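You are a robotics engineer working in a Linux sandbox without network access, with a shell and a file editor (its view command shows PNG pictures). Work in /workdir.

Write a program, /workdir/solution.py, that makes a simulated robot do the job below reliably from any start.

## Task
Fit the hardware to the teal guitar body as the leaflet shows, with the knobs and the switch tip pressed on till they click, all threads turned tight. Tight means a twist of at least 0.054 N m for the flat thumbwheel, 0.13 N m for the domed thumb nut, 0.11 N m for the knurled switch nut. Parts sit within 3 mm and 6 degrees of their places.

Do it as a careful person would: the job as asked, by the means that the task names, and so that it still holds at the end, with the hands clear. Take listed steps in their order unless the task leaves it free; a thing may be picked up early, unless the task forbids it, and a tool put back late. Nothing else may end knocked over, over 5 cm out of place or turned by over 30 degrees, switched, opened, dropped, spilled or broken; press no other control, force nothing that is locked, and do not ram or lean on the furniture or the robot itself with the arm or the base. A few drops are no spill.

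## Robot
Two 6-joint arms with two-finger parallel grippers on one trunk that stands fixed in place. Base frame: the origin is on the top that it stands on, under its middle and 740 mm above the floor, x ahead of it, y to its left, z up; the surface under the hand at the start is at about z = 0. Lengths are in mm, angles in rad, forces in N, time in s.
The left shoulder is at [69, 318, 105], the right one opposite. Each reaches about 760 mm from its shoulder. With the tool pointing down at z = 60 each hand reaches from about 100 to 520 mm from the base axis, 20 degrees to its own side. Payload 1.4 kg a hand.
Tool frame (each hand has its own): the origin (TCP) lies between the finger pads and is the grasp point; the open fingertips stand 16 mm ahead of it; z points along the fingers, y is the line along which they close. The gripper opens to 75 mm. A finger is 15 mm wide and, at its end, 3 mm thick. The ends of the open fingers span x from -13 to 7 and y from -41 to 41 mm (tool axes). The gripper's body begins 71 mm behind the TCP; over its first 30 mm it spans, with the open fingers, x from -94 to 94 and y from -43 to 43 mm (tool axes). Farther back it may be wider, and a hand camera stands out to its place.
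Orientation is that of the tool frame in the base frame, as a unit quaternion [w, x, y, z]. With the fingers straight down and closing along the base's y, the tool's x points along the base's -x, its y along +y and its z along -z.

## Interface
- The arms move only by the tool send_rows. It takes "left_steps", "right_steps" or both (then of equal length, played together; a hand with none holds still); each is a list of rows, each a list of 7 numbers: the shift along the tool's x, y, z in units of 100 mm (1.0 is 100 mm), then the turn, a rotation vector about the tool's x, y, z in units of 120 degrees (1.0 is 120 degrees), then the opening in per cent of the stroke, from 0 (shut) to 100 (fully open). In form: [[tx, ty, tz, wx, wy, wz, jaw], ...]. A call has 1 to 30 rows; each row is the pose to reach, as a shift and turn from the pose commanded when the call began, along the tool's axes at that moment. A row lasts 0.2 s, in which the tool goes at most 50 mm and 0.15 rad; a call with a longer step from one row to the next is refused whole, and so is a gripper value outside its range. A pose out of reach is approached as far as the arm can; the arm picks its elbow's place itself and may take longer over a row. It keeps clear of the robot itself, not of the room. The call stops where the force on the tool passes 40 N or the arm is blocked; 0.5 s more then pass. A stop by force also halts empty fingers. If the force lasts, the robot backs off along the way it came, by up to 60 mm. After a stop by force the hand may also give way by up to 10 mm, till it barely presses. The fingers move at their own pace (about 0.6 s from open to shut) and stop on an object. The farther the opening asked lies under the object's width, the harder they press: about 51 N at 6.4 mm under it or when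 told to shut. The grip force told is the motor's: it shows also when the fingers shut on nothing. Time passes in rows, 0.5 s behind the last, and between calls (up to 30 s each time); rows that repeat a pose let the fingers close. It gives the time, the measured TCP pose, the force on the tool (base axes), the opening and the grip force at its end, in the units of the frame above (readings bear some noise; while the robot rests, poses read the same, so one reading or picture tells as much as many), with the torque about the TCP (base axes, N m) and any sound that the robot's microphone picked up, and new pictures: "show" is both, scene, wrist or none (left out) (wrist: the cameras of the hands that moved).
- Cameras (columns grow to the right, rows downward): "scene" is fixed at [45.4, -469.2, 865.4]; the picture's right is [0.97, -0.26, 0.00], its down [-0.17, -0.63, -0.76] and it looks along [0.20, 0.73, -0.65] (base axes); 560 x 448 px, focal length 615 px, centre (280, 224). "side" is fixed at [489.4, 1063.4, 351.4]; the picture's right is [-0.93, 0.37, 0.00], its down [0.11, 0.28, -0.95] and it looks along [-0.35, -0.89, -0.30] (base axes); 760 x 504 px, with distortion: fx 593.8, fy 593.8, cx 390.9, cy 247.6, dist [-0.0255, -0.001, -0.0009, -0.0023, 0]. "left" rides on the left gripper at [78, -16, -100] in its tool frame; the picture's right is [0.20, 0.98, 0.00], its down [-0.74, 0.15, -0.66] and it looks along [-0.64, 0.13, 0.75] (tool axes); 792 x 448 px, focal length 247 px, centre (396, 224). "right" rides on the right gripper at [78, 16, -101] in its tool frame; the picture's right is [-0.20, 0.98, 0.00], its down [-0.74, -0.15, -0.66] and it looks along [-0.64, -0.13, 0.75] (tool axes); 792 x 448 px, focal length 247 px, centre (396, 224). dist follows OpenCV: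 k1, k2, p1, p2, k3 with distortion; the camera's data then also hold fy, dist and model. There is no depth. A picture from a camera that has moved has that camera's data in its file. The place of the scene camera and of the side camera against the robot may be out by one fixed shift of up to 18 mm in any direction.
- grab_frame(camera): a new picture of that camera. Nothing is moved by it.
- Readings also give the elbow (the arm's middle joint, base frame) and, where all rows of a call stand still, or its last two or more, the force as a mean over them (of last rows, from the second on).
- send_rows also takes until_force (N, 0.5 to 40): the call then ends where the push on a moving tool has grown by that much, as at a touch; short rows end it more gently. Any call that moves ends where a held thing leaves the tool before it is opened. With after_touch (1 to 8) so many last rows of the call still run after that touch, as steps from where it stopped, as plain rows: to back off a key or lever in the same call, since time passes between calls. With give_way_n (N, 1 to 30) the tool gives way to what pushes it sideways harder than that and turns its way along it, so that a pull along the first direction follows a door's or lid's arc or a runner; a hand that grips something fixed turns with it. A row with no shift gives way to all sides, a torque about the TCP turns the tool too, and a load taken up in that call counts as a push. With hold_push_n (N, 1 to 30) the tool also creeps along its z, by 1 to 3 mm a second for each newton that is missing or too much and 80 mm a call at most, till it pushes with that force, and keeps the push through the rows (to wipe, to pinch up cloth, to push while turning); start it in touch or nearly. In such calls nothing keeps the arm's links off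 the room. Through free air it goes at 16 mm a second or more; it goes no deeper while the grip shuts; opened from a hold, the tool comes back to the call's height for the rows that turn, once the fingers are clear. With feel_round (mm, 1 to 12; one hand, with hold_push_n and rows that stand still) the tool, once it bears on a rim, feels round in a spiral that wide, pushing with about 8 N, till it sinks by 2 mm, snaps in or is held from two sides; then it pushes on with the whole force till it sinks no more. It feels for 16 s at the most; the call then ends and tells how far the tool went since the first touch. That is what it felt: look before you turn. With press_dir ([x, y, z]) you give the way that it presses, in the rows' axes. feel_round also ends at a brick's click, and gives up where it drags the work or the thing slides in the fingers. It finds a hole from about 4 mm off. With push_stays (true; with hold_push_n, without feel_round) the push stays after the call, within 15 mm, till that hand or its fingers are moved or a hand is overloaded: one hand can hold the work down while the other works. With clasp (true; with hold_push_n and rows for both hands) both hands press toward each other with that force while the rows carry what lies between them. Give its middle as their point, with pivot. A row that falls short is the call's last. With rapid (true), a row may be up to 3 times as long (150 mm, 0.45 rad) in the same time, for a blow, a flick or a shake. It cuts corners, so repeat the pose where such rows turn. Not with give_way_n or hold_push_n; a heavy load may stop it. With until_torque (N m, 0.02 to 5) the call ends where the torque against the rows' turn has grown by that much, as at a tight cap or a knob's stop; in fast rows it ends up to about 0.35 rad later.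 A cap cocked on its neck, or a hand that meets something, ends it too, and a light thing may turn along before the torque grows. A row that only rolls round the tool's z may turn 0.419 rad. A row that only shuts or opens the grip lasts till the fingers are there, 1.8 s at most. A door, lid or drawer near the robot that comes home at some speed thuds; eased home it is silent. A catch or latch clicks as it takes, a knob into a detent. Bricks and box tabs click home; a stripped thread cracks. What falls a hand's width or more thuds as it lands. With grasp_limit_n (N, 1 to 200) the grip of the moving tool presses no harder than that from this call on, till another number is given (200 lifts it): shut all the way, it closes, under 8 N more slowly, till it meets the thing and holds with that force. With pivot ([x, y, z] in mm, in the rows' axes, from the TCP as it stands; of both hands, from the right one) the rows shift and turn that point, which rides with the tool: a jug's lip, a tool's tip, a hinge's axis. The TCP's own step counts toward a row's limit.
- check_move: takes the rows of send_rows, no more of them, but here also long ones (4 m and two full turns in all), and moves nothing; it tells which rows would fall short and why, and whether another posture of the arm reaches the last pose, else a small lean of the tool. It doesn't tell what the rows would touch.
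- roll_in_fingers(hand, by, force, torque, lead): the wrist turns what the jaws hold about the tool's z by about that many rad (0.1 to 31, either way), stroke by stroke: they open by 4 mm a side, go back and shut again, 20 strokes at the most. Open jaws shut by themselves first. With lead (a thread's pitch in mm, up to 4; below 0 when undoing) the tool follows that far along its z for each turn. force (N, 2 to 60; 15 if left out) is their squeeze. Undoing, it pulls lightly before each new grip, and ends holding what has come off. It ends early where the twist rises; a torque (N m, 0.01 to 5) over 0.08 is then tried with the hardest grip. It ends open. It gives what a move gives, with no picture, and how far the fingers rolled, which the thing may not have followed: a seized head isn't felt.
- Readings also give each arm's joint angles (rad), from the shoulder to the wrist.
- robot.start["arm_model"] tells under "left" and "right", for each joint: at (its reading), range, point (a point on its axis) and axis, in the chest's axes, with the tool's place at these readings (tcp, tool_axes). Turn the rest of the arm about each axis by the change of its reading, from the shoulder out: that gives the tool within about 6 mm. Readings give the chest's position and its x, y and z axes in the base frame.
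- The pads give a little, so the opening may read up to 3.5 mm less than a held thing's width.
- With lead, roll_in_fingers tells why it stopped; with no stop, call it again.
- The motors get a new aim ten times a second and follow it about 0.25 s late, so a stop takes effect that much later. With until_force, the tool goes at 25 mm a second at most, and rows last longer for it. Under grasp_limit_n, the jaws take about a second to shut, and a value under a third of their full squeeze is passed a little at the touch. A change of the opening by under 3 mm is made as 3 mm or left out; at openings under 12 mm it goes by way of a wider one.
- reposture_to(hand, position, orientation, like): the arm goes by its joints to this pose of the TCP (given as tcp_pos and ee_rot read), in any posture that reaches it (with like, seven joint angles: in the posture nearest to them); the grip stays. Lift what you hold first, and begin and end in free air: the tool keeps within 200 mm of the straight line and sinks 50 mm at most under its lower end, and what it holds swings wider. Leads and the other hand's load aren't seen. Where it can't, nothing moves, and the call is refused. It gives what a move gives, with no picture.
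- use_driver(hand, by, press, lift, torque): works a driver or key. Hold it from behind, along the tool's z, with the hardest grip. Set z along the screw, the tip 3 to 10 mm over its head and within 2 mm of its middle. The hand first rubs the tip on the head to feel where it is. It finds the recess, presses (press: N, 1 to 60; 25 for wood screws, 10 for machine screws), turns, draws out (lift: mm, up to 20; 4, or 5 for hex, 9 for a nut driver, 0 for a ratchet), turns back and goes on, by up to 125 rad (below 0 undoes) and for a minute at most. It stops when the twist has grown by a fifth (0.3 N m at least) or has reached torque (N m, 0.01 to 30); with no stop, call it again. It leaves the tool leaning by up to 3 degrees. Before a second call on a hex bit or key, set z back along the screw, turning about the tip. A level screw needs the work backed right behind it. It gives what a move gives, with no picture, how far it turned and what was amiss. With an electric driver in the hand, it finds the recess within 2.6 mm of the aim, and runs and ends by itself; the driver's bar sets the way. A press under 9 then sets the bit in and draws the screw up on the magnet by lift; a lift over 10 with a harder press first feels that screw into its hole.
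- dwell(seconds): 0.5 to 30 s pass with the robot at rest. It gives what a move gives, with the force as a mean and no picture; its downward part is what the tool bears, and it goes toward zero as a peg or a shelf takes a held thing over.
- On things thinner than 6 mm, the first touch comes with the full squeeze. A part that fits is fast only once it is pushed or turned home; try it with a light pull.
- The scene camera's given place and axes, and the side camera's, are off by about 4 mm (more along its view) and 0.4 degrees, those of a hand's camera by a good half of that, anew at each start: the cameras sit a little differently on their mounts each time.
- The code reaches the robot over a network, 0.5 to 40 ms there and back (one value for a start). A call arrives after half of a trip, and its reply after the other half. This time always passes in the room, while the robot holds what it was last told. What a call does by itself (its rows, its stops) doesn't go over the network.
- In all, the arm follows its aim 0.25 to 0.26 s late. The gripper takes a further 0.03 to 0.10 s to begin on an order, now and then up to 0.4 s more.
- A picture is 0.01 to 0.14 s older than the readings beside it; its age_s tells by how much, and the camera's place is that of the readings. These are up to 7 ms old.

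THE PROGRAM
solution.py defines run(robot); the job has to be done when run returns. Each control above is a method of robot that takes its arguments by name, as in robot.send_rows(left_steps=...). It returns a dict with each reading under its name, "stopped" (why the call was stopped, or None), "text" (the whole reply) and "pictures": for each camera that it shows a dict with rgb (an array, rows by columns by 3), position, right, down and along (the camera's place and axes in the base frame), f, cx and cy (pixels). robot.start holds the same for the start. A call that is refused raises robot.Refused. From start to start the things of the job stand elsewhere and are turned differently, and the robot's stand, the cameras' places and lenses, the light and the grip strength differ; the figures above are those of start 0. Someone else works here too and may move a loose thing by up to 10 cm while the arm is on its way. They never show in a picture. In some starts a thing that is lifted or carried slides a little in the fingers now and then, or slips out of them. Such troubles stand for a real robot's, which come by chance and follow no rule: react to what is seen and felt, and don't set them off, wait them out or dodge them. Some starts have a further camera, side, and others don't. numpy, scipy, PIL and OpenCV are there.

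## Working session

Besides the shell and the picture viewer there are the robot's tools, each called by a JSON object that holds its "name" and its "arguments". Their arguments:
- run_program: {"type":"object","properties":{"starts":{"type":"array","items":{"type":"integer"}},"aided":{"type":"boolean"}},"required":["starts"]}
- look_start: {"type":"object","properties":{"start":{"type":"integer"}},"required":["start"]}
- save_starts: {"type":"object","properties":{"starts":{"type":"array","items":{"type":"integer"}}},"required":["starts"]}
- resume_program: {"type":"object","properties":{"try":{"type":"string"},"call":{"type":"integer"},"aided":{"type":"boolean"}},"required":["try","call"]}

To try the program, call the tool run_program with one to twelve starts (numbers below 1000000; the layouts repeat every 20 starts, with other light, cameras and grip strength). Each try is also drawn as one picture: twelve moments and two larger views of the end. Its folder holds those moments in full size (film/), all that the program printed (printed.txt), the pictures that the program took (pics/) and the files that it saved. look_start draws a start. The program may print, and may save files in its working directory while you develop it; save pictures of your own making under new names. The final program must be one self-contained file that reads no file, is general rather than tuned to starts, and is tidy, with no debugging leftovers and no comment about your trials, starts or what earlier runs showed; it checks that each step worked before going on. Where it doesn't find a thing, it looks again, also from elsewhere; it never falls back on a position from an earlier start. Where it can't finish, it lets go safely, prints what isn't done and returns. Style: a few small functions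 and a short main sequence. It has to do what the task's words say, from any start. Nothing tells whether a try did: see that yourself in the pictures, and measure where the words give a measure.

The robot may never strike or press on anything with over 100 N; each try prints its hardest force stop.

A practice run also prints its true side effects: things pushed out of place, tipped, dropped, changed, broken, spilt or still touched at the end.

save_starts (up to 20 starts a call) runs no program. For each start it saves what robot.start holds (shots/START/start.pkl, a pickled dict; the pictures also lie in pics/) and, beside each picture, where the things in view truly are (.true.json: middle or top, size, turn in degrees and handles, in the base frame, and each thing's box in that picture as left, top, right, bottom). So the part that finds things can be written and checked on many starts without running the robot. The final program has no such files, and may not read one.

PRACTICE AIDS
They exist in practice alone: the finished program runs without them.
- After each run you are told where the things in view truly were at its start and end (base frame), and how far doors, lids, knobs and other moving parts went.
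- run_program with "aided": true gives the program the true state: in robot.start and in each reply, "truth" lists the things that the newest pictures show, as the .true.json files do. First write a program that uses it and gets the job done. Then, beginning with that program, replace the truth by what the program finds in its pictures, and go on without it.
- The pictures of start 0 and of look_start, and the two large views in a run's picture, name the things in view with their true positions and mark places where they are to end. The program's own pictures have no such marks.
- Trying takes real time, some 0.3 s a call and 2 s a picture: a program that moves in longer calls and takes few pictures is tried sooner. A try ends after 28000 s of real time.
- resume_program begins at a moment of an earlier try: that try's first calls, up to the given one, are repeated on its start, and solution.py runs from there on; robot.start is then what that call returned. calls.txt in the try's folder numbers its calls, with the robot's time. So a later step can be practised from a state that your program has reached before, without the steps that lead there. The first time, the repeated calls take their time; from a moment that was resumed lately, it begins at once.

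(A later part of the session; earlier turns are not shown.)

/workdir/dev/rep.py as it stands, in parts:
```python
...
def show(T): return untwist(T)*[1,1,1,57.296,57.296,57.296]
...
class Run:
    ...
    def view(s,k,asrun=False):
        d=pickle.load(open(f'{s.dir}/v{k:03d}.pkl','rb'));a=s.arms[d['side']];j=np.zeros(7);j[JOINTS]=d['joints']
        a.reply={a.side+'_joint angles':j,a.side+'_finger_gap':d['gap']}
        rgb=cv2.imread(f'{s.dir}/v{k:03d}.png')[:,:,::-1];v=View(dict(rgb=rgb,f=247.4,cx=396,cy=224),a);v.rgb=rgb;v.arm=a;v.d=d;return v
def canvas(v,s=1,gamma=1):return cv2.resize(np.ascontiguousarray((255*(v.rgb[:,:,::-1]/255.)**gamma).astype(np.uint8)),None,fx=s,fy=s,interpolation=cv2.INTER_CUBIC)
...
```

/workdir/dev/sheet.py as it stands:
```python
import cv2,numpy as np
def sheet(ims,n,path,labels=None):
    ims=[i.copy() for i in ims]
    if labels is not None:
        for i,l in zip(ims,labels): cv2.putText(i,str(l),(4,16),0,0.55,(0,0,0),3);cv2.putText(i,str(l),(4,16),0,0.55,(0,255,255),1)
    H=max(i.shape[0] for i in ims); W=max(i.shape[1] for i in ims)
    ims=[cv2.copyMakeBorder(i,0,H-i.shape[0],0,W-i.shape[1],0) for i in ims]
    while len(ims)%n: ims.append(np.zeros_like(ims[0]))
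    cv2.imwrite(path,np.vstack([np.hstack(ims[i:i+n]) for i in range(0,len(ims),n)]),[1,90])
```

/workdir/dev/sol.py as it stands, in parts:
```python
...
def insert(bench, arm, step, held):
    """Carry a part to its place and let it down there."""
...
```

```bash
cd /workdir; cat src/50_body.py src/60_parts.py
```

```text
# ------------------------------------------------------------------ the body, and calibration by it

def spot_body(view):
    """A rough pose of the body, from its bare cavities in the teal top; and how well they match."""
    xs, ys = np.arange(0, 760, 2.0), np.arange(-560, 560, 2.0)
    colour, seen = view.from_above(view.image, xs, ys, BODY_HEIGHT)
    top = (np.clip(teal(colour) / 0.1, -1, 1) * seen).astype(np.float32)
    best = (-1, None)
    for yaw in range(-42, 43, 6):
        holes = np.zeros((181, 181), np.uint8)
        for cavity in CAVITIES:
            cv2.fillConvexPoly(holes, np.round(apply(turn(yaw), cavity)[:, 1::-1] / 2 + 90).astype(np.int32), 1)
        rim = cv2.dilate(holes, np.ones((13, 13))) - holes
        match = cv2.filter2D(top, -1, np.float32(rim / rim.sum() - holes / holes.sum()) / 2)
        i, j = np.unravel_index(match.argmax(), match.shape)
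        best = max(best, (match[i, j], shift(xs[i], ys[j], BODY_HEIGHT) @ turn(yaw)), key=lambda pair: pair[0])
    return best


def fit_bare_body(view, rough):
    guess, doubt = inv(view.camera) @ rough, spread(15, 15, 15, 5, 5)
    first = view.fit(CAVITIES, guess, doubt, (12, 9, 7, 5, 4), PEGS, on_teal=True)
    return view.fit(CAVITIES + PEGS, guess, doubt, (4, 3, 3, 2, 2), on_teal=True, start=first.pose)


def seat_camera(arm, views):
    """Find where the camera sits on the hand, from the fingers in its pictures."""
    mounts = []
    for view in views:
        masked, view.hidden = view.hidden, np.zeros_like(view.hidden)
        view.hidden[270:] = 1
        fit = view.fit(fingers(view.gap), inv(arm.mount), spread(3, 3, 3, 0.01, 0.01), (8, 6, 4, 3, 2, 2))
        mounts.append(inv(fit.pose)[:3, 3])
        view.hidden = masked
    arm.mount[:3, 3] = np.median(mounts, axis=0)


def calibrate(arms, sights, body):
    """Find the arms' errors and the body's pose, from (arm, view, fit) of the body."""
    def unpack(values):
        for arm, errors in zip(arms, values[4:].reshape(len(arms), -1)):
            arm.errors = errors * LIKELY_ERRORS
        return shift(values[0], values[1], BODY_HEIGHT + values[2]) @ turn(values[3])

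    def misfits(values):
        placed = unpack(values)
        return np.array([scale @ untwist(inv(fit.pose) @ inv(arm.hand_at(view.joints) @ arm.mount) @ placed)
                         for (arm, view, fit), scale in zip(sights, scales)])

    play = np.diag(spread(0.7, 0.7, 0.7, 0.2, 0.2) ** 2)
    scales = [inv(np.linalg.cholesky(play + inv(fit.weight + 1e-6 * np.eye(6)))) for _, _, fit in sights]
    values = np.r_[body[:2, 3], 0, bearing(body[:3, 0]), np.zeros(len(arms) * len(LIKELY_ERRORS))]
    prior = np.r_[0, 0, 1, 0, np.ones(len(values) - 4)]
    for tolerance in (1000, 30, 8, 4):
        misfit = misfits(values)
        slopes = np.array([(misfits(values + step) - misfit).ravel() * 100 for step in np.eye(len(values)) / 100])
        weights = np.repeat(1 / (1 + (norm(misfit, axis=1) / tolerance) ** 2), 6)
        values -= np.linalg.solve(slopes * weights @ slopes.T + np.diag(prior), slopes * weights @ misfit.ravel() + prior * values)
    return unpack(values)


def look_from(arm, radius, out, roll, height=TRAVEL_HEIGHT + 10):
    """A view from a place given by its distance and direction from the arm's foot."""
    arm.travel(arm.aloft(shift(*arm.foot, height) @ turn(out) @ shift(radius) @ turn(roll)))
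    return arm.look()


def sight_body(view):
    match, rough = spot_body(view)
    fit = fit_bare_body(view, rough)
    return fit if match > 0.3 and fit.support > 0.55 and fit.edges > 150 else None


def find_body(arms):
    """Look for the body with one hand after the other, and return its rough pose."""
    for out, arm in itertools.product((-40, -10, -65), arms):
        view = look_from(arm, 270, out * np.sign(arm.foot[1]), 0)
        fit = sight_body(view)
        if fit:
            return view.camera @ fit.pose
    raise Trouble('the teal body was not found')


def study_body(arms, body):
    """Look at the body from several sides with each hand, and calibrate the arms by it."""
    sights = []
    for arm in arms:
        middle, views = apply(body, [-10, -10, 0])[:2] - arm.foot, []
        for roll, back in ((-95, 30), (-50, 40), (0, 130), (0, 20), (50, 40), (95, 30)):
            place = middle - apply(turn(bearing(middle) + roll), [back, 0, 0])[:2]
            views.append(look_from(arm, min(norm(place), 460), bearing(place), roll))
        seat_camera(arm, views)
        fits = [(arm, view, sight_body(view)) for view in views]
        sights += [sight for sight in fits if sight[2]]
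    return calibrate(arms, sights, body)


# ------------------------------------------------------------------ finding loose parts

CELL = 1.25


@functools.lru_cache(None)
def stencil(kind, yaw):
    """The grain of a part's face."""
    half = int(np.hypot(*kind.size[:2]) / 2 / CELL) + 4
    image = np.zeros((4 * (2 * half + 1),) * 2, np.float32)
    for k, outline in enumerate(kind.face):
        corners = (apply(turn(yaw), outline)[:, 1::-1] / CELL + half) * 4 + 1.5
        cv2.fillConvexPoly(image, np.round(corners * 16).astype(np.int32), 0 if k else 1, shift=4)
    lines = grain(cv2.resize(cv2.GaussianBlur(image, (0, 0), 1.5), None, fx=0.25, fy=0.25, interpolation=cv2.INTER_AREA), 0.3)
    return lines / abs(lines).sum()


def likely_places(view, kind, centre, reach, count):
    """Poses on the table at which a kind's face matches the view best."""
    xs, ys = (np.arange(-reach, reach, CELL) + middle for middle in centre)
    colour, seen = view.from_above(view.image, xs, ys, kind.face[0][0, 2])
    lines = colour_grain(colour) * cv2.erode(seen.astype(np.uint8), np.ones((3, 3)))
    yaws = [0] if kind.round else range(0, 180, 4)
    size = [cv2.getOptimalDFTSize(n) for n in lines.shape]
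    spectrum, matches = fft.fft2(lines.astype(np.complex64), size), []
    for yaw in yaws:
        half = len(stencil(kind, yaw)) // 2
        match = fft.ifft2(spectrum * fft.fft2(stencil(kind, yaw).astype(np.complex64), size).conj()).real
        matches.append(np.roll(match, (half, half), (0, 1))[:len(xs), :len(ys)])
    best, which = np.max(matches, axis=0), np.argmax(matches, axis=0)
    peaks = np.argwhere((best == cv2.dilate(best, np.ones((9, 9)))) & (best > 0.4))
    peaks = sorted(peaks, key=lambda peak: -best[tuple(peak)])[:count]
    return [shift(xs[i], ys[j]) @ turn(yaws[which[i, j]]) for i, j in peaks]


@dataclass(eq=False)
class Part:
    kind: Kind
    pose: np.ndarray
    score: float = 1.0

    place = property(lambda self: self.pose[:2, 3])
    shape = property(lambda self: [apply(self.pose, solid) for solid in self.kind.shape])

    def distance(self, points):
        """How far points lie from it, as seen from above."""
        local = abs(apply(inv(self.pose), points)[..., :2])
        half = np.array(self.kind.size[:2]) / 2
        return norm(local, axis=-1) - half[0] if self.kind.round else norm(np.maximum(local - half, 0), axis=-1)


def has_finish(view, kind, pose):
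    """Whether a thing has a part's colour, and bare bench round it."""
    height = kind.face[0][0, 2]
    rim = kind.footprint(4)
    rim[:, 2] = np.where(rim[:, :2] @ inv(pose)[:2, 3] < 0, height, 0)
    face = kind.face[0] * [*(1 - 3.6 / np.ptp(kind.face[0], axis=0)[:2]), 1]
    rim, face = (view.project(pose, np.vstack([loop, (loop + np.roll(loop, 1, 0)) / 2])) for loop in (rim, face))
    if view.shows(face).mean() < 0.7 or view.shows(rim).mean() < 0.3:
        return False
    rim, face = (tones(sample(view.image, pixels[view.shows(pixels)])) for pixels in (rim, face))
    contrast = np.median(face, 0) - np.median(rim, 0)
    wooden = (abs(rim - view.bench_tones) < [0.8, 0.3, 0.09]).all(1).mean()
    return wooden > 0.6 and (contrast > kind.finish[0]).all() and (contrast < kind.finish[1]).all()


def matches(view, kind, centre, reach):
    """Things on the bench that have the outlines of a kind of part."""
    for rough in likely_places(view, kind, centre, reach, 12 if kind.round else 5):
        pose = view.fit(kind.shape, inv(view.camera) @ rough, spread(2, 2, 0.7, 0.2, 2), (3, 2, 2)).pose
        yield Part(kind, view.camera @ pose, view.likeness(kind, pose))


def parts_in(view, kinds, centre, reach):
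    """The parts that a view shows standing on the bench."""
    return [part for kind in kinds for part in matches(view, kind, centre, reach)
            if part.score > 0.62 and has_finish(view, kind, inv(view.camera) @ part.pose)]


def sift(sightings):
    """One part for each thing that was seen, the likeliest first. Big parts rule out small ones in their place."""
    def evidence(part):
        return sum(other.score ** 8 for other in sightings
                   if other.kind is part.kind and norm(other.place - part.place) < 12) ** 0.125 + part.score

    parts = []
    for part in sorted(sightings, key=lambda part: -evidence(part) - 0.2 * np.log(np.prod(part.kind.size))):
        if all(other.distance(part.pose[:3, 3]) > 8 and part.distance(other.pose[:3, 3]) > 8 for other in parts):
            parts.append(part)
    return sorted(parts, key=lambda part: -evidence(part))
```

```bash
cd /workdir; cat src/70_fetch.py src/80_fit.py
```

```text
# ------------------------------------------------------------------ fetching parts

# Where the left hand looks for parts from: distance and direction from the arm's foot, and roll.
STATIONS = [(240, -65, 0), (330, -35, 0), (220, -20, 0), (380, -5, 0), (230, 15, 0), (380, 20, 0), (340, 42, 0),
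            (240, 55, 0), (200, 60, 90), (230, 25, 90), (210, -10, 90), (210, -50, 90)]
HOVER = 36.0


@dataclass
class Bench:
    """What is known of the workplace."""
    arms: list
    body: np.ndarray
    loose: list = field(default_factory=list)    # parts on the bench
    fitted: list = field(default_factory=list)   # parts on the body, in the body's frame

    def from_body(self, points):
        """How far points lie from the body, as seen from above."""
        return np.array([-cv2.pointPolygonTest(BODY_OUTLINE, (x, y), True) for x, y, _ in apply(inv(self.body), points)])

    def room(self, hand, opening, but):
        """The least distance between a hand and the things round it."""
        corners = [(x, side * (opening / 2 + y), z) for side in (1, -1) for front, back, inner, outer, z in FINGER_CUTS
                   for x, y in ((front, inner), (front, outer), (back, inner))]
        corners = np.reshape(corners, (2, 3, 3, 3))
        points = np.concatenate([corners[:, k] + share * (corners[:, k + 1] - corners[:, k])
                                 for k in (0, 1) for share in (0, 0.33, 0.66)]).reshape(-1, 3)
        points = apply(hand, np.vstack([points, [(x, y, 86) for x in (-94, 94) for y in (-45, 45)]]))
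        gaps = [np.maximum(part.distance(points), points[:, 2] - part.kind.size[2]) for part in self.loose if part is not but]
        gaps.append(np.maximum(self.from_body(points), points[:, 2] - BODY_HEIGHT))
        x, y, _ = apply(inv(self.body), points).T
        gaps.append(np.maximum(168 + 0.58 * points[:, 2] - x, y - 335))
        return np.min(gaps)


def survey(bench, kinds, round_number=0):
    """Look over the bench for parts; every round looks from other places."""
    arm, sightings = bench.arms[0], []
    arm.opening = STROKE
    for radius, out, roll in STATIONS:
        view = look_from(arm, radius + 25 * np.sin(2 * round_number), out + 9 * np.sin(round_number), roll)
        sightings += parts_in(view, kinds, apply(arm.hand, [10, 0, 0])[:2], 200)
    bench.loose = sift(sightings + [part for part in bench.loose if part.kind not in kinds])
    for part in bench.loose:
        part.pose = shift(*part.place) @ turn(bearing(part.pose[:3, 0]))


def find(bench, kind):
    for round_number in range(1, 5):
        for part in bench.loose:
            if part.kind is kind:
                return part
        survey(bench, KINDS, round_number)
    raise Trouble(f'the {kind.name} was not found')


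def opening_for(kind):
    return kind.size[1] + 14


def least_lean(arm, hand):
    """The leans, outward or inward, at which the arm gets at a pose and over it, smallest first."""
    inward = norm(hand[:2, 3] - arm.foot) < 280
    for lean in range(0, 37, 4):
        leant = arm.leaning(hand, -lean if inward else lean)
        if all(arm.joints_for(shift(z=height) @ leant, 0.03) is not None for height in (0, HOVER)):
            yield lean, leant
            if not inward:
                return


def choose_grip(bench, arm, part):
    """The best pose of the hand for taking a part, with its fingertips on the bench; or None."""
    kind, choices = part.kind, []
    for roll, along in itertools.product(range(0, 360, 15 if kind.round else 180), (0, -25, 25)[:3 if kind.size[0] > 3 * kind.size[1] else 1]):
        level = part.pose @ shift(along) @ turn(roll)
        away = abs((bearing(level[:3, 0]) - bearing(part.place - arm.foot) + 180) % 360 - 180)
        for lean, hand in least_lean(arm, level) if away < 118 else ():
            sideways = np.degrees(np.arcsin(abs(hand[2, 1])))
            crowding = max(0, 7 - bench.room(hand, opening_for(kind), part))
            choices.append((lean + (3 if kind.round else 0.5) * sideways + 4 * crowding + abs(along) / 4 + away / 60, hand))
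    for _, hand in sorted(choices, key=lambda choice: choice[0]):
        if arm.allows(shift(z=HOVER) @ hand, hand):
            return hand
    return None


def upright(pose):
    return shift(*pose[:3, 3]) @ turn(bearing(pose[:3, 0]))


def span(reach, step=0.5):
    return np.arange(-reach, reach + step / 2, step)


def see_standing(view, part, reach):
    """Bring up to date where a part stands, given its height."""
    kind = part.kind
    rough = view.snap(kind, inv(view.camera) @ part.pose, span(reach), span(reach))
    fit = view.fit(kind.shape, rough, spread(1, 1, 0.01, 0.01, 0.01 if kind.round else 2), (3, 2, 2))
    log('    part', show(view.camera @ fit.pose), 'like %.2f' % view.likeness(kind, fit.pose))
    if view.likeness(kind, fit.pose) < 0.4:
        raise Trouble(f'the {kind.name} is no longer where it was')
    part.pose = upright(view.camera @ fit.pose)


def land_round(arm, part, grip):
    """Set the open fingertips down on the bench, on both sides of a part."""
    kind = part.kind
    arm.move(shift(z=HOVER) @ part.pose @ grip)
    near = [seen for seen in matches(arm.look(), kind, part.place, 90) if norm(seen.place - part.place) < 25]
    if not near:
        raise Trouble(f'the {kind.name} is no longer where it was')
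    best = max(near, key=lambda seen: seen.score).pose
    part.pose = shift(*best[:2, 3], part.pose[2, 3]) @ turn(bearing(part.pose[:3, 0]) if kind.round else nearest_yaw(best, part.pose))
    for _ in range(3):
        arm.steer(lambda: shift(z=6) @ part.pose @ grip, lambda view: see_standing(view, part, 4))
        arm.press(3, 6)
        part.pose[2, 3] = apply(arm.hand, [[-6, 0, 0], [6, 0, 0]])[:, 2].min()
        see_standing(arm.look(), part, 6)
        off = (inv(part.pose @ grip) @ arm.hand)[:2, 3]
        log('    landed', off)
        if norm(off) < (2 if kind.round else 4):
            return
        arm.move(shift(z=20) @ arm.hand)


def take(bench, arm, part, hand):
    """Pick a part up. Returns its pose in the hand."""
    kind = part.kind
    arm.opening = opening_for(kind)
    arm.travel(arm.aloft(shift(z=TRAVEL_HEIGHT) @ hand))
    bench.loose.remove(part)
    land_round(arm, part, inv(part.pose) @ hand)
    raised = shift(z=kind.grip) @ arm.hand
    for _ in range(3):
        if raised[2, 3] - arm.hand[2, 3] > 1.2:
            arm.move(raised, step=5)
    held = inv(arm.hand) @ part.pose
    held[1, 3] = 0
    arm.set_fingers(0)
    if abs(arm.gap + 1.5 - kind.size[1]) > 3.5:
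        raise Trouble(f'the fingers missed the {kind.name}')
    arm.move(shift(z=HOVER) @ arm.hand)
    return see_held(arm, arm.look(), kind, held)


def nearest_yaw(pose, like):
    """The bearing of a pose's long side, taken the way round that is nearer to another pose's."""
    return bearing(like[:3, 0]) + (bearing(pose[:3, 0]) - bearing(like[:3, 0]) + 90) % 180 - 90


def see_held(arm, view, kind, held):
    """Where a part lies in the hand."""
    rough = view.snap(kind, inv(arm.mount) @ held, span(2.5), span(2.5))
    fit = view.fit(kind.shape, rough, spread(1, 1, 0.01, 0.01, 0.01 if kind.round else 2), (3, 2, 2))
    log('    held', show(arm.mount @ fit.pose), 'like %.2f sup %.2f' % (view.likeness(kind, fit.pose), fit.support))
    return arm.mount @ fit.pose


def carry(arm, hand):
    """Lift the hand and take it over a pose."""
    arm.swing(arm.aloft(shift(z=TRAVEL_HEIGHT - arm.hand[2, 3]) @ arm.hand))
    arm.travel(arm.aloft(shift(z=TRAVEL_HEIGHT - hand[2, 3]) @ hand))


def let_go(arm, kind):
    arm.set_fingers(opening_for(kind) - 5)
    arm.swing(arm.aloft(shift(z=30) @ arm.hand))
    arm.swing(arm.aloft(shift(z=TRAVEL_HEIGHT - arm.hand[2, 3]) @ arm.hand))


def hand_over(bench, giver, taker, kind, held):
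    """Stand a held part on a free spot of the bench where the other arm can take it."""
    choices = []
    for x, y, yaw in itertools.product(range(110, 360, 20), range(-140, 520, 20), range(0, 360, 30)):
        pose = shift(x, y) @ turn(yaw)
        spans = [norm(pose[:2, 3] - arm.foot) for arm in (giver, taker)]
        if 200 < min(spans) and max(spans) < 425 and np.hypot(x, y) > 135:
            rim = apply(pose, kind.footprint()[::2])
            free = min([bench.from_body(rim).min()] + [part.distance(rim).min() for part in bench.loose])
            choices.append((max(spans) / 20 - min(free, 35), pose))
    for _, pose in sorted(choices, key=lambda choice: choice[0]):
        hand, part = pose @ inv(held), Part(kind, pose)
        if (giver.joints_for(shift(z=HOVER) @ hand, 0.05) is not None and bench.room(hand, opening_for(kind), None) > 10
                and giver.allows(shift(z=HOVER) @ hand, hand) and is_upright(choose_grip(bench, taker, part))):
            carry(giver, hand)
            giver.move(shift(z=HOVER) @ hand, shift(z=12) @ hand)
            giver.press(3, 8)
            part.pose = shift(*(giver.hand @ held)[:2, 3]) @ turn(bearing(pose[:3, 0]))
            let_go(giver, kind)
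            bench.loose.insert(0, part)
            return
    raise Trouble('there is no free spot on the bench')


def is_upright(hand):
    return hand is not None and tilt(hand) < 2


# ------------------------------------------------------------------ fitting parts to the body

def see_body(bench, view):
    """Bring the body's pose up to date by its features in a view."""
    screens = [apply(part.pose, part.kind.volume()) for part in bench.fitted]
    shape = CAVITIES + PEGS + [solid for part in bench.fitted if part.kind.round for solid in part.shape[:1]]
    guess = shift(*bench.body[:2, 3], BODY_HEIGHT) @ turn(bearing(bench.body[:3, 0]))
    fit = view.fit(shape, inv(view.camera) @ guess, spread(3, 3, 2, 0.5, 1), (6, 4, 3, 2, 2), screens, True)
    log('    body', show(view.camera @ fit.pose), 'edges %d sup %.2f' % (fit.edges, fit.support))
    bench.body = view.camera @ fit.pose


def placing(bench, arm, step, held):
    """The best turn of a held part about the vertical for putting it in its place, and how easily the arm gets there."""
    choices = []
    for yaw in range(0, 360, 10 if step.kind.round else 180):
        hand = bench.body @ step.pose(step.entry + 12) @ turn(yaw) @ inv(held)
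        joints = arm.joints_for(hand) if hand[:2, 0] @ (hand[:2, 3] - arm.foot) > -0.5 * norm(hand[:2, 3] - arm.foot) else None
        if joints is not None:
            choices.append((np.minimum((joints - arm.limits[:, 0]).min(), (arm.limits[:, 1] - joints).min()), yaw))
    return max(choices, default=(-1, 0))


def insert(bench, arm, step, held):
    """Carry a part to its place and let it down there."""
    kind = step.kind
    ease, yaw = placing(bench, arm, step, held)
    log('    ease', ease, yaw)

    def aim():
        return bench.body @ step.pose(step.entry) @ turn(yaw) @ inv(held)

    def sight(view):
        view.hide([kind.volume()], inv(arm.mount) @ held)
        see_body(bench, view)

    def offset():
        return inv(bench.body @ step.pose(0)) @ arm.hand @ held @ turn(-yaw)

    carry(arm, aim())
    arm.swing(arm.aloft(shift(z=26) @ aim()))
    for attempt in range(4):
        view = arm.look()
        held = see_held(arm, view, kind, held)
        sight(view)
        arm.steer(lambda: shift(z=2) @ aim(), sight)
        arm.press(4, 5)
        sight(arm.look())
        log('    AT', show(inv(held) @ inv(arm.hand) @ bench.body @ step.pose(0) @ turn(yaw)), 'in hand', apply(inv(arm.hand) @ bench.body, [*step.at, offset()[2, 3]]), held[:3, 3])
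        if offset()[2, 3] < step.entry - 2:
            break
        arm.move(shift(z=22) @ aim(), step=10)
    for _ in range(3):
        before = arm.hand[2, 3]
        arm.press(6, 6)
        log('    at', show(offset()))
        if before - arm.hand[2, 3] < 1:
            break
    return held


def fit_part(bench, step):
    kind = step.kind
    level = shift(z=-kind.grip)
    arm = max(bench.arms, key=lambda arm: min(placing(bench, arm, step, level)[0], 0.08 if arm.side == 'left' else 0.07))
    for _ in range(3):
        part = find(bench, kind)
        hand = choose_grip(bench, arm, part)
        if is_upright(hand):
            break
        giver = bench.arms[0]
        hand_over(bench, giver, arm, kind, take(bench, giver, part, choose_grip(bench, giver, part)))
    held = insert(bench, arm, step, take(bench, arm, part, hand))
    checkpoint(bench, step, arm, held)
    finish(bench, arm, step, held)


def stroke_of(bench, arm, step):
    """The longest clockwise series of hand poses round a nut that an arm can go through."""
    centre = apply(bench.body, [*step.at, step.seat + 1.5])
    poses = [shift(*centre) @ turn(bearing(centre[:2] - arm.foot) + roll) for roll in np.arange(112, -113, -7)]
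    runs = itertools.groupby(poses, key=lambda pose: arm.joints_for(pose, 0.025) is not None)
    return max((list(run) for reachable, run in runs if reachable), key=len, default=[])


def turn_through(arm, poses, **options):
    """Roll the hand through poses; returns the degrees that it went clockwise."""
    before = arm.joints[5]
    arm.move(*poses, **options)
    return np.degrees(abs(arm.joints[5] - before))


def screw(bench, arm, step):
    """Run a nut down its thread, stroke by stroke, and tighten it."""
    turned = 0
    while turned < 7 * 360:
        stroke = stroke_of(bench, arm, step)
        here = np.argmin([norm(untwist(inv(pose) @ arm.hand)[3:]) for pose in stroke])
        arm.set_fingers(step.kind.size[1] + 8)
        arm.move(*stroke[here::-1])
        for _ in range(3):
            view = arm.look()
            view.hide([step.kind.volume()], inv(view.camera) @ bench.body @ step.pose(step.seat + 1))
            see_body(bench, view)
            stroke = stroke_of(bench, arm, step)
            off = (inv(stroke[0]) @ arm.hand)[:3, 3]
            log('    off', off)
            if abs(off).max() < 1.4:
                break
            arm.move(stroke[0], step=1.5)
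        arm.set_fingers(0)
        last = turn_through(arm, stroke[1:], until_torque=1.6 * step.torque + 0.05)
        turned += last
        log('    turned', last, turned, arm.reply[arm.side + '_wrist_torque'], show(inv(bench.body @ step.pose(0)) @ arm.hand))
        if arm.reply['stopped'] and last < 15:
            return
    raise Trouble(f'the {step.kind.name} does not get tight')


def finish(bench, arm, step, held):
    kind = step.kind
    if step.torque:
        screw(bench, arm, step)
    if step.clicks:
        for force in (12, 20, 30):
            arm.press(force, 8)
            view = arm.look(); view.hide([kind.volume()], inv(arm.mount) @ held); see_body(bench, view)
            log('    at', show(inv(bench.body @ step.pose(0)) @ arm.hand @ held))
    let_go(arm, kind)
    view = arm.look()
    bench.fitted.append(Part(kind, step.pose(step.seat)))
    see_body(bench, view)
    fit = view.fit(kind.shape, inv(view.camera) @ bench.body @ step.pose(step.seat), spread(1, 1, 3, 1, 1))
    log('    sits', show(inv(bench.body @ step.pose(0)) @ view.camera @ fit.pose), 'like %.2f' % view.likeness(kind, fit.pose))
```

```bash
cd /workdir; cat dev/dbg.py dev/build.py dev/res.sh dev/lq.sh dev/e_res.py dev/e_mech.py dev/vw.py dev/rep.py
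```

```text
# ---- debug harness
import pickle, time, traceback, os, glob
np.set_printoptions(precision=2, suppress=True, linewidth=200)
_log = open('log.txt', 'w', buffering=1)
_n = [0]
def log(*a): print(*a, file=_log)
_view_init = View.__init__
def _vi(self, picture, arm):
    _view_init(self, picture, arm); _n[0] += 1; self.n = _n[0]
    cv2.imwrite(f'v{self.n:03d}.png', picture['rgb'][:, :, ::-1], [cv2.IMWRITE_PNG_COMPRESSION, 1])
    pickle.dump(dict(side=arm.side, joints=arm.joints, gap=arm.gap, hand=arm.hand, mount=arm.mount.copy(), truth=arm.reply.get('truth'), call=_calls[0]), open(f'v{self.n:03d}.pkl', 'wb'))
    log(f'  [view {self.n}]')
View.__init__ = _vi
_calls = [0]
class Spy:
    def __init__(s, robot): s._r = robot; s.start = robot.start; s.Refused = robot.Refused
    def __getattr__(s, name):
        f = getattr(s._r, name)
        def call(**k):
            r = f(**k); _calls[0] += 1
            if name not in ('grab_frame', 'check_move'):
                side = k.get('hand') or ('left' if 'left_steps' in k else 'right' if 'right_steps' in k else 'left')
                opts = {a: b for a, b in k.items() if not a.endswith('_steps') and a not in ('press_dir', 'hand')}
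                known = ('time_s', 'left_', 'right_', 'chest', 'left joints', 'right joints', 'truth')
                extra = ' | '.join(l for l in r['text'].split('\n') if l and not l.startswith(known))
                log(f"  #{_calls[0]} t={r['time_s']} {name.replace('send_rows', 'rows')} {side[0]} n={len(k.get(side + '_steps', []))} {opts or ''} z={r[side + '_tcp_pos'][2]} Fz={r[side + '_contact_force'][2]} gap={r[side + '_finger_gap']} {extra.replace('; the commanded pose is now the measured one', '')}")
            return r
        return call
def show(T): return untwist(T) * [1, 1, 1, 57.296, 57.296, 57.296]
def dump_state(bench, extra):
    P = lambda parts: [(p.kind.name, p.pose, p.score) for p in parts]
    return dict(body=bench.body, loose=P(bench.loose), fitted=P(bench.fitted), extra=extra,
                arms=[{k: v for k, v in a.__dict__.items() if k not in ('robot', 'partner', 'reply')} for a in bench.arms])
def checkpoint(bench, step, arm=None, held=None):
    pickle.dump(dump_state(bench, (LEAFLET.index(step), arm and arm.side, held)), open(f'ck{_calls[0]:04d}.pkl', 'wb'))
    log('CHECKPOINT', _calls[0], LEAFLET.index(step), step.kind.name, 'held' if arm else '')
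def restore(robot, name, call):
    d = glob.glob(f'/workdir/runs/{name}*')[0]; s = pickle.load(open(f'{d}/ck{call:04d}.pkl', 'rb')); KN = {k.name: k for k in KINDS}
    for f in ('start.pkl', 'cal.pkl'): open(f, 'wb').write(open(f'{d}/{f}', 'rb').read())
    arms = []
    for state in s['arms']:
        a = Arm.__new__(Arm); a.__dict__.update(state); a.robot, a.reply = robot, robot.start; arms.append(a)
    arms[0].partner, arms[1].partner = arms[::-1]; _calls[0] = call
    P = lambda parts: [Part(KN[n], p, sc) for n, p, sc in parts]
    return Bench(arms, s['body'], P(s['loose']), P(s['fitted'])), s['extra']
def setup(robot):
    pickle.dump({k: v for k, v in robot.start.items() if k != 'pictures'} | {'pictures': {s: robot.start['pictures'][s] for s in ('left', 'right')}}, open('start.pkl', 'wb'))
    arms = [Arm(robot, s) for s in ('left', 'right')]
    arms[0].partner, arms[1].partner = arms[::-1]
    body = study_body(arms[::-1], find_body(arms)); log('body', show(body))
    pickle.dump((body, [(a.errors, a.mount) for a in arms], _n[0]), open('cal.pkl', 'wb'))
    bench = Bench(arms, body); survey(bench, KINDS)
    for p in bench.loose: log(p.kind.name, show(p.pose), p.score)
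    return bench
import glob,sys,os
root=os.path.dirname(os.path.dirname(os.path.abspath(__file__)))
src=''.join(open(f).read() for f in sorted(glob.glob(root+'/src/[0-9]*.py')))
open(root+'/dev/sol.py','w').write(src)
extra=''.join('\n\n'+open(f).read() for f in sys.argv[1:])
open(root+'/solution.py','w').write(src+extra)
# usage: res.sh RUN CALL UPTO [file]
cd /workdir/dev; echo "RUN, CALL, UPTO = '$1', $2, $3" > /tmp/par.py; python3 build.py dbg.py /tmp/par.py ${4:-e_res.py}
bash /workdir/dev/lg.sh $1 $2 | awk '!/rows [lr] n=[0-9]+ z=.*gap=[0-9.]+ $/'
def run(robot):
    robot = Spy(robot)
    bench, (k, side, held) = restore(robot, RUN, CALL)
    try:
        if side:
            finish(bench, next(a for a in bench.arms if a.side == side), LEAFLET[k], held); k += 1
        for step in (LEAFLET[k:UPTO] if isinstance(UPTO, int) else [LEAFLET[i] for i in UPTO]):
            checkpoint(bench, step)
            fit_part(bench, step)
        checkpoint(bench, LEAFLET[min(17, LEAFLET.index(step) + 1)])
    except Exception: log(traceback.format_exc())
def run(robot):
    robot = Spy(robot)
    bench = setup(robot)
    try:
        for step in LEAFLET[:5]:
            checkpoint(bench, step)
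            fit_part(bench, step)
    except Exception: log(traceback.format_exc())
from rep import *
# usage: vw.py run k1 k2 ... : crops round the fingertips
R=Run(sys.argv[1]);ims=[];ks=[int(k) for k in sys.argv[2:]]
for k in ks:
    v=R.view(k);im=canvas(v,2,.75);u=v.project(inv(v.arm.mount),[0,0,0])*2
    ims.append(cv2.getRectSubPix(im,(300,260),(float(u[0]),float(u[1])+20)))
sheet(ims,min(5,len(ks)),'../view/a.jpg',[str(k) for k in ks])
from sol import *
from sheet import sheet
import pickle,glob,time,sys,re
np.set_printoptions(precision=2,suppress=True,linewidth=200)
def show(T): return untwist(T)*[1,1,1,57.296,57.296,57.296]
class Rob: pass
class Run:
    def __init__(s,name):
        s.dir=glob.glob(f'../runs/{name}*')[0];r=Rob();r.start=pickle.load(open(s.dir+'/start.pkl','rb'));s.arms={h:Arm(r,h) for h in('left','right')}
        try:
            s.body,cal,s.ncal=pickle.load(open(s.dir+'/cal.pkl','rb'))
            for a,(e,m) in zip(s.arms.values(),cal):a.errors,a.mount=e,m
        except FileNotFoundError: pass
        s.n=len(glob.glob(s.dir+'/v*.png'))
    def view(s,k,asrun=False):
        d=pickle.load(open(f'{s.dir}/v{k:03d}.pkl','rb'));a=s.arms[d['side']];j=np.zeros(7);j[JOINTS]=d['joints']
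        a.reply={a.side+'_joint angles':j,a.side+'_finger_gap':d['gap']}
        rgb=cv2.imread(f'{s.dir}/v{k:03d}.png')[:,:,::-1];v=View(dict(rgb=rgb,f=247.4,cx=396,cy=224),a);v.rgb=rgb;v.arm=a;v.d=d;return v
def canvas(v,s=1,gamma=1):return cv2.resize(np.ascontiguousarray((255*(v.rgb[:,:,::-1]/255.)**gamma).astype(np.uint8)),None,fx=s,fy=s,interpolation=cv2.INTER_CUBIC)
def dots(im,v,shape,T,s=1,col=(0,0,255),screens=()):
    P,n=v.outline(shape,T,screens)
    for u in (v.project(T,P)+.5)*s-.5: cv2.circle(im,tuple(np.round(u*16).astype(int)),8 if s<3 else 14,col,-1,cv2.LINE_AA,4)
import json
NAMES={'open black pickup':'black pickup','cream pickup ring':'ring','covered gold pickup':'gold pickup','saddle bridge':'bridge','tailpiece':'tailpiece','jack plate':'jack plate','cream switch washer':'washer','flat thumbwheel':'thumbwheel','domed thumb nut':'domed nut','black knob':'black knob','orange knob':'orange knob'}
def truth(start):
    out={}
    for f in glob.glob(f'../shots/{start%20}/pics/*.true.json'):
        for t in json.load(open(f))['things']:
            if t['name'] in NAMES: out[(t['name'],*t['centre'])]=(NAMES[t['name']],shift(*t['centre'][:2])@turn(t['yaw']+(90 if t['size'][1]>t['size'][0]+5 else 0)),t['size'][2])
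    return list(out.values())
SURV=[f'012_start{s}' for s in(21,22,24,25,27,28,29,30)]+['011_start3','011_start6']
def startof(R):return int(R.dir.split('start')[-1])
```

```bash
cd /workdir; awk '/#1040 /{p=1} p' runs/021_start0/log.txt | cut -c1-190 | head -170; ls runs/021_start0 | grep -v '^v' | head -40
```

```text
cal.pkl
calls.txt
ck0279.pkl
ck0345.pkl
ck0349.pkl
ck0381.pkl
ck0442.pkl
ck0472.pkl
ck0476.pkl
ck0506.pkl
ck0510.pkl
ck0611.pkl
ck0854.pkl
ck0933.pkl
ck0937.pkl
ck0967.pkl
ck0971.pkl
ck1054.pkl
ck1064.pkl
ck1130.pkl
film
film.png
log.txt
pics
printed.txt
solution.py
start.pkl
```

```bash
cd /workdir; awk '/CHECKPOINT 1054/{p=1} p' runs/021_start0/log.txt | cut -c1-200 | head -190
```

```text
CHECKPOINT 1054 11 switch tip held
  #1055 t=1225.2 rows r n=8 {'hold_push_n': 12} z=78.8 Fz=10.5 gap=8.6 
  [view 261]
    body [342.32  62.78  42.05  -0.28  -0.13  -0.16] edges 131 sup 0.74
    at [ 0.14 -0.47 15.81 -0.28 -2.27 80.57]
  #1057 t=1227.5 rows r n=8 {'hold_push_n': 20} z=77.8 Fz=17.5 gap=8.6 
  [view 262]
    body [341.79  62.68  41.36  -0.09  -0.01  -0.24] edges 135 sup 0.76
    at [ 0.29 -0.29 15.66 -0.52 -3.23 80.7 ]
  #1059 t=1229.7 rows r n=8 {'hold_push_n': 30} z=75.7 Fz=25.8 gap=8.6 
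  [view 263]
    body [341.88  63.66  40.19  -0.01   0.03  -0.25] edges 133 sup 0.73
    at [ 0.44 -0.22 15.61 -1.18 -4.98 80.64]
  #1061 t=1230.7 rows r n=1  z=76.3 Fz=1.3 gap=19.4 stops so far: 1, the hardest at 40 N | stopped in row 1 (right hand): the force on the tool passed its limit at 40 N (the readings are from after th
  #1062 t=1231.5 rows r n=1  z=100.0 Fz=-2.3 gap=19.4 stops so far: 1, the hardest at 40 N
  #1063 t=1232.3 rows r n=1  z=132.3 Fz=-0.8 gap=19.4 stops so far: 1, the hardest at 40 N
  [view 264]
    body [340.76  63.46  42.88  -0.18  -0.05   0.26] edges 144 sup 0.71
    sits [ 0.14 -0.42 14.61 -0.02 -0.11  0.01] like 0.63
CHECKPOINT 1064 12 domed nut 
  #1066 t=1237.7 rows r n=20  z=118.8 Fz=0.5 gap=19.4 stops so far: 1, the hardest at 40 N
  #1067 t=1239.5 rows l n=6  z=124.4 Fz=1.5 gap=31.7 stops so far: 1, the hardest at 40 N
  #1068 t=1240.7 rows l n=3  z=57.6 Fz=1.0 gap=31.7 stops so far: 1, the hardest at 40 N
  [view 265]
  #1070 t=1242.0 rows l n=3  z=40.7 Fz=0.4 gap=31.7 stops so far: 1, the hardest at 40 N
  #1071 t=1243.5 rows l n=5  z=31.4 Fz=1.3 gap=31.7 stops so far: 1, the hardest at 40 N
  [view 266]
    part [253.08 538.16   0.15   0.    -0.     0.06] like 0.75
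  #1073 t=1245.0 rows l n=4  z=25.7 Fz=0.0 gap=31.7 stops so far: 1, the hardest at 40 N
  [view 267]
    part [252.53 537.61   0.15   0.    -0.     0.06] like 0.78
  #1075 t=1246.3 rows l n=3  z=22.8 Fz=0.8 gap=31.7 stops so far: 1, the hardest at 40 N
  [view 268]
    part [253.06 538.15   0.15   0.    -0.     0.06] like 0.75
    off [-0.54  0.36  0.33  0.11  0.   -0.31]
  #1077 t=1248.2 rows l n=6 {'hold_push_n': 3} z=18.9 Fz=4.2 gap=31.7 stops so far: 1, the hardest at 40 N
  [view 269]
    part [252.76 536.43   2.33   0.    -0.     0.06] like 0.84
    landed [1.28 1.09]
  #1079 t=1249.3 rows l n=1  z=18.4 Fz=2.8 gap=16.6 stops so far: 1, the hardest at 40 N
  #1080 t=1250.2 rows l n=2  z=45.7 Fz=-0.5 gap=16.6 stops so far: 1, the hardest at 40 N
  [view 270]
    held [ -0.76   0.14  -0.    -0.13   0.01 -44.64] like 0.94 sup 0.96
    ease 0.3493874438714697 180
  #1082 t=1251.5 rows l n=2  z=127.7 Fz=-2.2 gap=16.6 stops so far: 1, the hardest at 40 N
  #1083 t=1257.0 rows l n=24  z=126.9 Fz=-2.9 gap=16.6 stops so far: 1, the hardest at 40 N
  #1084 t=1257.7 rows l n=1  z=106.7 Fz=1.3 gap=16.6 stops so far: 1, the hardest at 40 N
  [view 271]
    held [ -1.52  -0.58  -0.    -0.13   0.01 -44.64] like 0.83 sup 0.48
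    body [342.07  63.82  42.92   0.4   -0.03  -0.74] edges 104 sup 0.53
  #1086 t=1259.1 rows l n=3  z=104.6 Fz=0.3 gap=16.6 stops so far: 1, the hardest at 40 N
  #1087 t=1260.7 rows l n=5  z=94.5 Fz=-0.8 gap=16.6 stops so far: 1, the hardest at 40 N
  [view 272]
    body [342.91  64.96  43.43   0.25   0.09  -0.54] edges 100 sup 0.60
  #1089 t=1262.1 rows l n=4  z=85.6 Fz=-2.2 gap=16.6 stops so far: 1, the hardest at 40 N
  [view 273]
    body [342.68  64.98  43.09   0.37   0.32  -0.68] edges 105 sup 0.62
  #1091 t=1263.4 rows l n=3  z=83.0 Fz=0.1 gap=16.6 stops so far: 1, the hardest at 40 N
  [view 274]
    body [342.98  64.61  43.12   0.28   0.24  -0.61] edges 108 sup 0.66
    off [-0.36 -0.1   0.82  0.14  0.4   0.08]
  #1093 t=1265.0 rows l n=5 {'hold_push_n': 4} z=80.0 Fz=4.2 gap=16.6 stops so far: 1, the hardest at 40 N
  [view 275]
    body [343.33  64.42  43.42   0.17   0.09  -0.55] edges 109 sup 0.63
    AT [  0.02   0.67 -21.47   0.14  -0.41  -0.14] in hand [-1.18 -0.04 -0.  ] [-1.52 -0.58 -0.  ]
  #1095 t=1266.3 rows l n=3  z=94.6 Fz=-0.9 gap=16.6 stops so far: 1, the hardest at 40 N
  [view 276]
    held [ -0.43  -0.4   -0.    -0.13   0.01 -44.64] like 0.84 sup 0.36
    body [343.17  65.38  43.44   0.36   0.04  -0.49] edges 102 sup 0.63
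  #1097 t=1267.8 rows l n=3  z=106.7 Fz=-1.8 gap=16.6 stops so far: 1, the hardest at 40 N
  #1098 t=1269.3 rows l n=5  z=96.9 Fz=1.3 gap=16.6 stops so far: 1, the hardest at 40 N
  [view 277]
    body [342.67  64.57  42.79   0.37   0.02  -0.59] edges 104 sup 0.59
  #1100 t=1270.9 rows l n=4  z=85.4 Fz=1.8 gap=16.6 stops so far: 1, the hardest at 40 N
  [view 278]
    body [343.23  65.28  43.16   0.33   0.07  -0.44] edges 104 sup 0.65
  #1102 t=1272.2 rows l n=3  z=81.4 Fz=1.1 gap=16.6 stops so far: 1, the hardest at 40 N
  [view 279]
    body [342.9   64.76  43.     0.24   0.3   -0.62] edges 112 sup 0.64
    off [ 0.62 -0.66 -0.77  0.04  0.46  0.15]
  #1104 t=1273.9 rows l n=5 {'hold_push_n': 4} z=79.9 Fz=2.5 gap=16.6 stops so far: 1, the hardest at 40 N
  [view 280]
    body [342.73  64.18  42.64   0.17   0.4   -0.74] edges 104 sup 0.60
    AT [ -0.79   0.28 -21.46   0.36  -0.45  -0.21] in hand [-1.02  0.38 -0.01] [-0.43 -0.4  -0.  ]
  #1106 t=1275.2 rows l n=3  z=95.5 Fz=-1.8 gap=16.6 stops so far: 1, the hardest at 40 N
  [view 281]
    held [  0.31  -0.69  -0.    -0.13   0.01 -44.64] like 0.74 sup 0.61
    body [343.55  65.34  43.86   0.21   0.12  -0.45] edges 102 sup 0.61
  #1108 t=1276.5 rows l n=3  z=105.4 Fz=-0.4 gap=16.6 stops so far: 1, the hardest at 40 N
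  #1109 t=1278.2 rows l n=5  z=98.1 Fz=-2.4 gap=16.6 stops so far: 1, the hardest at 40 N
  [view 282]
    body [343.24  65.53  42.96   0.37   0.16  -0.44] edges 99 sup 0.59
  #1111 t=1279.7 rows l n=4  z=87.6 Fz=-1.7 gap=16.6 stops so far: 1, the hardest at 40 N
  [view 283]
    body [342.56  64.3   42.94   0.28   0.41  -0.87] edges 89 sup 0.58
  #1113 t=1280.9 rows l n=3  z=82.6 Fz=-0.4 gap=16.6 stops so far: 1, the hardest at 40 N
  [view 284]
    body [343.06  65.18  42.54   0.37   0.22  -0.49] edges 112 sup 0.68
    off [ 0.23  0.07  0.42  0.   -0.1  -0.15]
  #1115 t=1282.6 rows l n=5 {'hold_push_n': 4} z=79.9 Fz=4.6 gap=16.6 stops so far: 1, the hardest at 40 N
  [view 285]
    body [343.44  64.4   41.65   0.17  -0.11  -0.83] edges 103 sup 0.60
    AT [ -2.05  -0.12 -22.64   0.04   0.47  -0.18] in hand [-1.11  0.53  0.01] [ 0.31 -0.69 -0.  ]
  #1117 t=1283.9 rows l n=3  z=92.3 Fz=-0.3 gap=16.6 stops so far: 1, the hardest at 40 N
  [view 286]
    held [  0.72  -0.59  -0.    -0.13   0.01 -44.64] like 0.74 sup 0.32
    body [343.48  64.91  43.49   0.26   0.14  -0.59] edges 98 sup 0.61
  #1119 t=1285.2 rows l n=3  z=107.2 Fz=1.4 gap=16.6 stops so far: 1, the hardest at 40 N
  #1120 t=1286.8 rows l n=5  z=96.7 Fz=0.5 gap=16.6 stops so far: 1, the hardest at 40 N
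  [view 287]
    body [343.86  65.13  43.18   0.34   0.1   -0.48] edges 96 sup 0.57
  #1122 t=1288.3 rows l n=4  z=86.0 Fz=-0.5 gap=16.6 stops so far: 1, the hardest at 40 N
  [view 288]
    body [343.86  64.57  43.38   0.08   0.17  -0.72] edges 98 sup 0.59
  #1124 t=1289.6 rows l n=3  z=82.5 Fz=1.2 gap=16.6 stops so far: 1, the hardest at 40 N
  [view 289]
    body [343.52  65.11  43.32   0.23   0.04  -0.38] edges 104 sup 0.65
    off [-1.83  0.45  0.45 -0.11 -0.13 -0.15]
  #1126 t=1291.2 rows l n=5 {'hold_push_n': 4} z=82.0 Fz=5.0 gap=16.6 stops so far: 1, the hardest at 40 N
  [view 290]
    body [343.15  64.68  42.68   0.28   0.12  -0.46] edges 101 sup 0.63
    AT [  1.54   0.86 -23.8   -0.02   0.13   0.07] in hand [ 2.46 -1.1  -0.01] [ 0.72 -0.59 -0.  ]
  #1128 t=1292.3 rows l n=2  z=92.5 Fz=-2.9 gap=16.6 stops so far: 1, the hardest at 40 N
  #1129 t=1294.0 rows l n=6 {'hold_push_n': 6} z=82.0 Fz=3.8 gap=16.6 stops so far: 1, the hardest at 40 N
    at [ 0.19  0.03 23.45 -0.34  0.1   0.21]
  #1130 t=1295.8 rows l n=6 {'hold_push_n': 6} z=81.8 Fz=6.9 gap=16.6 stops so far: 1, the hardest at 40 N
    at [ 0.56 -0.05 23.44 -0.39 -0.31  0.33]
CHECKPOINT 1130 12 domed nut held
  #1131 t=1297.2 rows l n=1  z=81.5 Fz=0.1 gap=26.3 stops so far: 1, the hardest at 40 N
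  #1132 t=1303.8 rows l n=30  z=74.5 Fz=2.8 gap=26.3 stops so far: 1, the hardest at 40 N
  #1133 t=1304.8 rows l n=2  z=74.4 Fz=5.3 gap=26.3 stops so far: 1, the hardest at 40 N
  [view 291]
    body [343.62  63.96  41.65  -0.29  -0.14  -0.16] edges 37 sup 0.26
    off [  7.95 -12.56   0.24]
  #1135 t=1307.5 rows l n=10  z=74.2 Fz=5.6 gap=25.9 stops so far: 1, the hardest at 40 N
  [view 292]
    body [342.6   64.61  42.99  -0.17  -0.25   0.55] edges 25 sup 0.17
    off [  7.89 -12.96  -1.41]
  #1137 t=1310.5 rows l n=11  z=74.2 Fz=3.0 gap=25.9 stops so far: 1, the hardest at 40 N
  [view 293]
    body [341.91  65.61  43.44  -0.32  -0.09   1.26] edges 38 sup 0.26
    off [  7.44 -12.91  -1.94]
  #1139 t=1313.4 rows l n=11  z=75.1 Fz=-0.7 gap=26.3 stops so far: 1, the hardest at 40 N
  #1140 t=1314.4 rows l n=1  z=75.5 Fz=0.6 gap=0.0 stops so far: 1, the hardest at 40 N
  #1141 t=1321.1 rows l n=30 {'until_torque': 0.258} z=75.3 Fz=0.4 gap=0.0 stops so far: 1, the hardest at 40 N
  #1142 t=1322.2 rows l n=3 {'until_torque': 0.258} z=75.8 Fz=1.4 gap=0.0 stops so far: 1, the hardest at 40 N
    turned 205.00429909780854 205.00429909780854 [0.0, -0.02, 0.03] [   6.95   -4.22   17.89    1.91   -0.62 -144.76]
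  #1143 t=1323.3 rows l n=1  z=76.8 Fz=-0.9 gap=25.6 stops so far: 1, the hardest at 40 N
  #1144 t=1330.0 rows l n=30  z=75.1 Fz=1.1 gap=25.9 stops so far: 1, the hardest at 40 N
  #1145 t=1331.1 rows l n=3  z=74.9 Fz=0.6 gap=25.9 stops so far: 1, the hardest at 40 N
  [view 294]
    body [343.21  65.76  42.26  -0.26  -0.11   0.71] edges 30 sup 0.25
    off [ 7.93 19.54  0.26]
  #1147 t=1334.9 rows l n=15  z=74.5 Fz=2.3 gap=25.6 stops so far: 1, the hardest at 40 N
  [view 295]
    body [343.05  64.81  42.5   -0.3   -0.21   0.34] edges 36 sup 0.29
    off [ 7.43 17.8  -0.33]
  #1149 t=1338.3 rows l n=13  z=74.9 Fz=4.0 gap=25.6 stops so far: 1, the hardest at 40 N
  [view 296]
    body [343.53  63.37  43.18  -0.33  -0.21   0.14] edges 42 sup 0.34
    off [ 7.81 18.22 -0.75]
  #1151 t=1341.8 rows l n=14  z=75.0 Fz=5.1 gap=25.2 stops so far: 1, the hardest at 40 N
  #1152 t=1342.8 rows l n=1  z=74.1 Fz=4.5 gap=0.0 stops so far: 1, the hardest at 40 N
  #1153 t=1349.5 rows l n=30 {'until_torque': 0.258} z=78.1 Fz=-2.1 gap=0.0 stops so far: 1, the hardest at 40 N
  #1154 t=1350.4 rows l n=2 {'until_torque': 0.258} z=78.3 Fz=0.8 gap=0.0 stops so far: 1, the hardest at 40 N
    turned 206.7804682627141 411.78476736052266 [-0.01, 0.06, 0.04] [  34.24  -25.47   20.34    6.12   -9.02 -142.82]
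  #1155 t=1351.5 rows l n=1  z=78.2 Fz=0.3 gap=25.9 stops so far: 1, the hardest at 40 N
  #1156 t=1358.2 rows l n=30  z=77.5 Fz=2.0 gap=25.6 stops so far: 1, the hardest at 40 N
  #1157 t=1359.5 rows l n=4  z=77.2 Fz=1.4 gap=25.6 stops so far: 1, the hardest at 40 N
  [view 297]
    body [343.61  62.62  43.88  -0.34  -0.24  -0.24] edges 39 sup 0.32
    off [ 7.59 19.19  1.13]
  #1159 t=1363.1 rows l n=14  z=76.9 Fz=7.6 gap=25.6 stops so far: 1, the hardest at 40 N
  [view 298]
    body [343.45  62.14  42.56  -0.04  -0.24  -0.51] edges 47 sup 0.39
    off [ 7.63 18.95  1.64]
  #1161 t=1366.7 rows l n=14  z=76.9 Fz=8.3 gap=25.2 stops so far: 1, the hardest at 40 N
  [view 299]
    body [343.81  61.52  42.58  -0.03  -0.28  -0.5 ] edges 50 sup 0.41
    off [ 7.56 18.77  1.61]
  #1163 t=1370.4 rows l n=14  z=77.0 Fz=11.2 gap=24.8 stops so far: 1, the hardest at 40 N
  #1164 t=1371.3 rows l n=1  z=75.8 Fz=10.4 gap=0.0 stops so far: 1, the hardest at 40 N
  #1165 t=1378.0 rows l n=30 {'until_torque': 0.258} z=79.6 Fz=0.6 gap=0.0 stops so far: 1, the hardest at 40 N
  #1166 t=1378.9 rows l n=2 {'until_torque': 0.258} z=79.9 Fz=1.1 gap=0.0 stops so far: 1, the hardest at 40 N
    turned 206.26480624709637 618.0495736076191 [0.02, -0.01, 0.01] [  58.8   -35.49   22.8    10.59  -13.7  -140.9 ]
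  #1167 t=1380.0 rows l n=1  z=78.8 Fz=0.9 gap=25.9 stops so far: 1, the hardest at 40 N
  #1168 t=1386.7 rows l n=30  z=76.5 Fz=3.4 gap=25.6 stops so far: 1, the hardest at 40 N
  #1169 t=1388.3 rows l n=5  z=75.0 Fz=3.7 gap=25.6 stops so far: 1, the hardest at 40 N
  [view 300]
    body [342.11  62.45  42.67  -0.14  -0.03  -0.57] edges 55 sup 0.41
```

```bash
cd /workdir/dev; cat > /tmp/a.py <<'E'
import sys; sys.path.insert(0,'/workdir/dev')
from rep import *
R=Run('021_start0')
print(R.arms['left'].limits.T)
ims=[]
for k in (275,280,290,291,293,294):
    v=R.view(k);print(k,v.joints,show(v.arm.hand), v.gap)
    ims.append(canvas(v,1,.8))
sheet(ims,2,'../view/a.jpg',[str(k) for k in (275,280,290,291,293,294)])
E
python3 /tmp/a.py; cat lg.sh; sed -n 1130,1140p ../runs/021_start0/calls.txt | cut -c1-300
```

```text
[[-2.58 -1.54  0.03 -1.54  0.03 -2.06]
 [ 3.02  2.06  3.05  1.54  3.11  2.06]]
275 [ 0.68  0.04  1.96  1.14  1.54 -1.67] [ 302.4   151.89   65.21    0.52    0.05 -135.78] 16.6
280 [ 0.68  0.04  1.96  1.15  1.54 -1.67] [ 302.03  152.2    64.65    0.32    0.44 -135.9 ] 16.6
290 [ 0.67  0.05  1.94  1.16  1.54 -1.69] [ 305.44  153.81   66.99   -0.18    0.27 -135.89] 16.6
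291 [0.36 0.02 2.01 1.07 1.57 1.79] [316.51 157.96  56.83  -1.24  -3.12  81.22] 26.3
293 [0.36 0.02 2.01 1.08 1.58 1.8 ] [312.94 157.94  56.44  -0.45  -3.1   81.5 ] 25.9
294 [0.37 0.01 2.02 1.19 1.55 1.79] [283.11 164.31  57.54   4.59   1.23  80.49] 25.9
# compact log: lg.sh RUN
sed -E 's/tcp=\[[^,]*,[^,]*, ([^]]*)\]/z=\1/; s/F=\[[^,]*,[^,]*, ([^]]*)\]/Fz=\1/; s/ M=\[[^]]*\]//; s/ g=[0-9.]*//; s/ +/ /g' /workdir/runs/$1*/log.txt | grep -v 'check every' | awk '/^ \[view/{printf "%s", $0; next} {print}' | cut -c1-${2:-260}
1130 1295.8 s send_rows
1131 1297.2 s send_rows
1132 1303.8 s send_rows
1133 1304.8 s send_rows
1134 1304.8 s grab_frame
1135 1307.5 s send_rows
1136 1307.6 s grab_frame
1137 1310.5 s send_rows
1138 1310.5 s grab_frame
1139 1313.4 s send_rows
1140 1314.4 s send_rows
```

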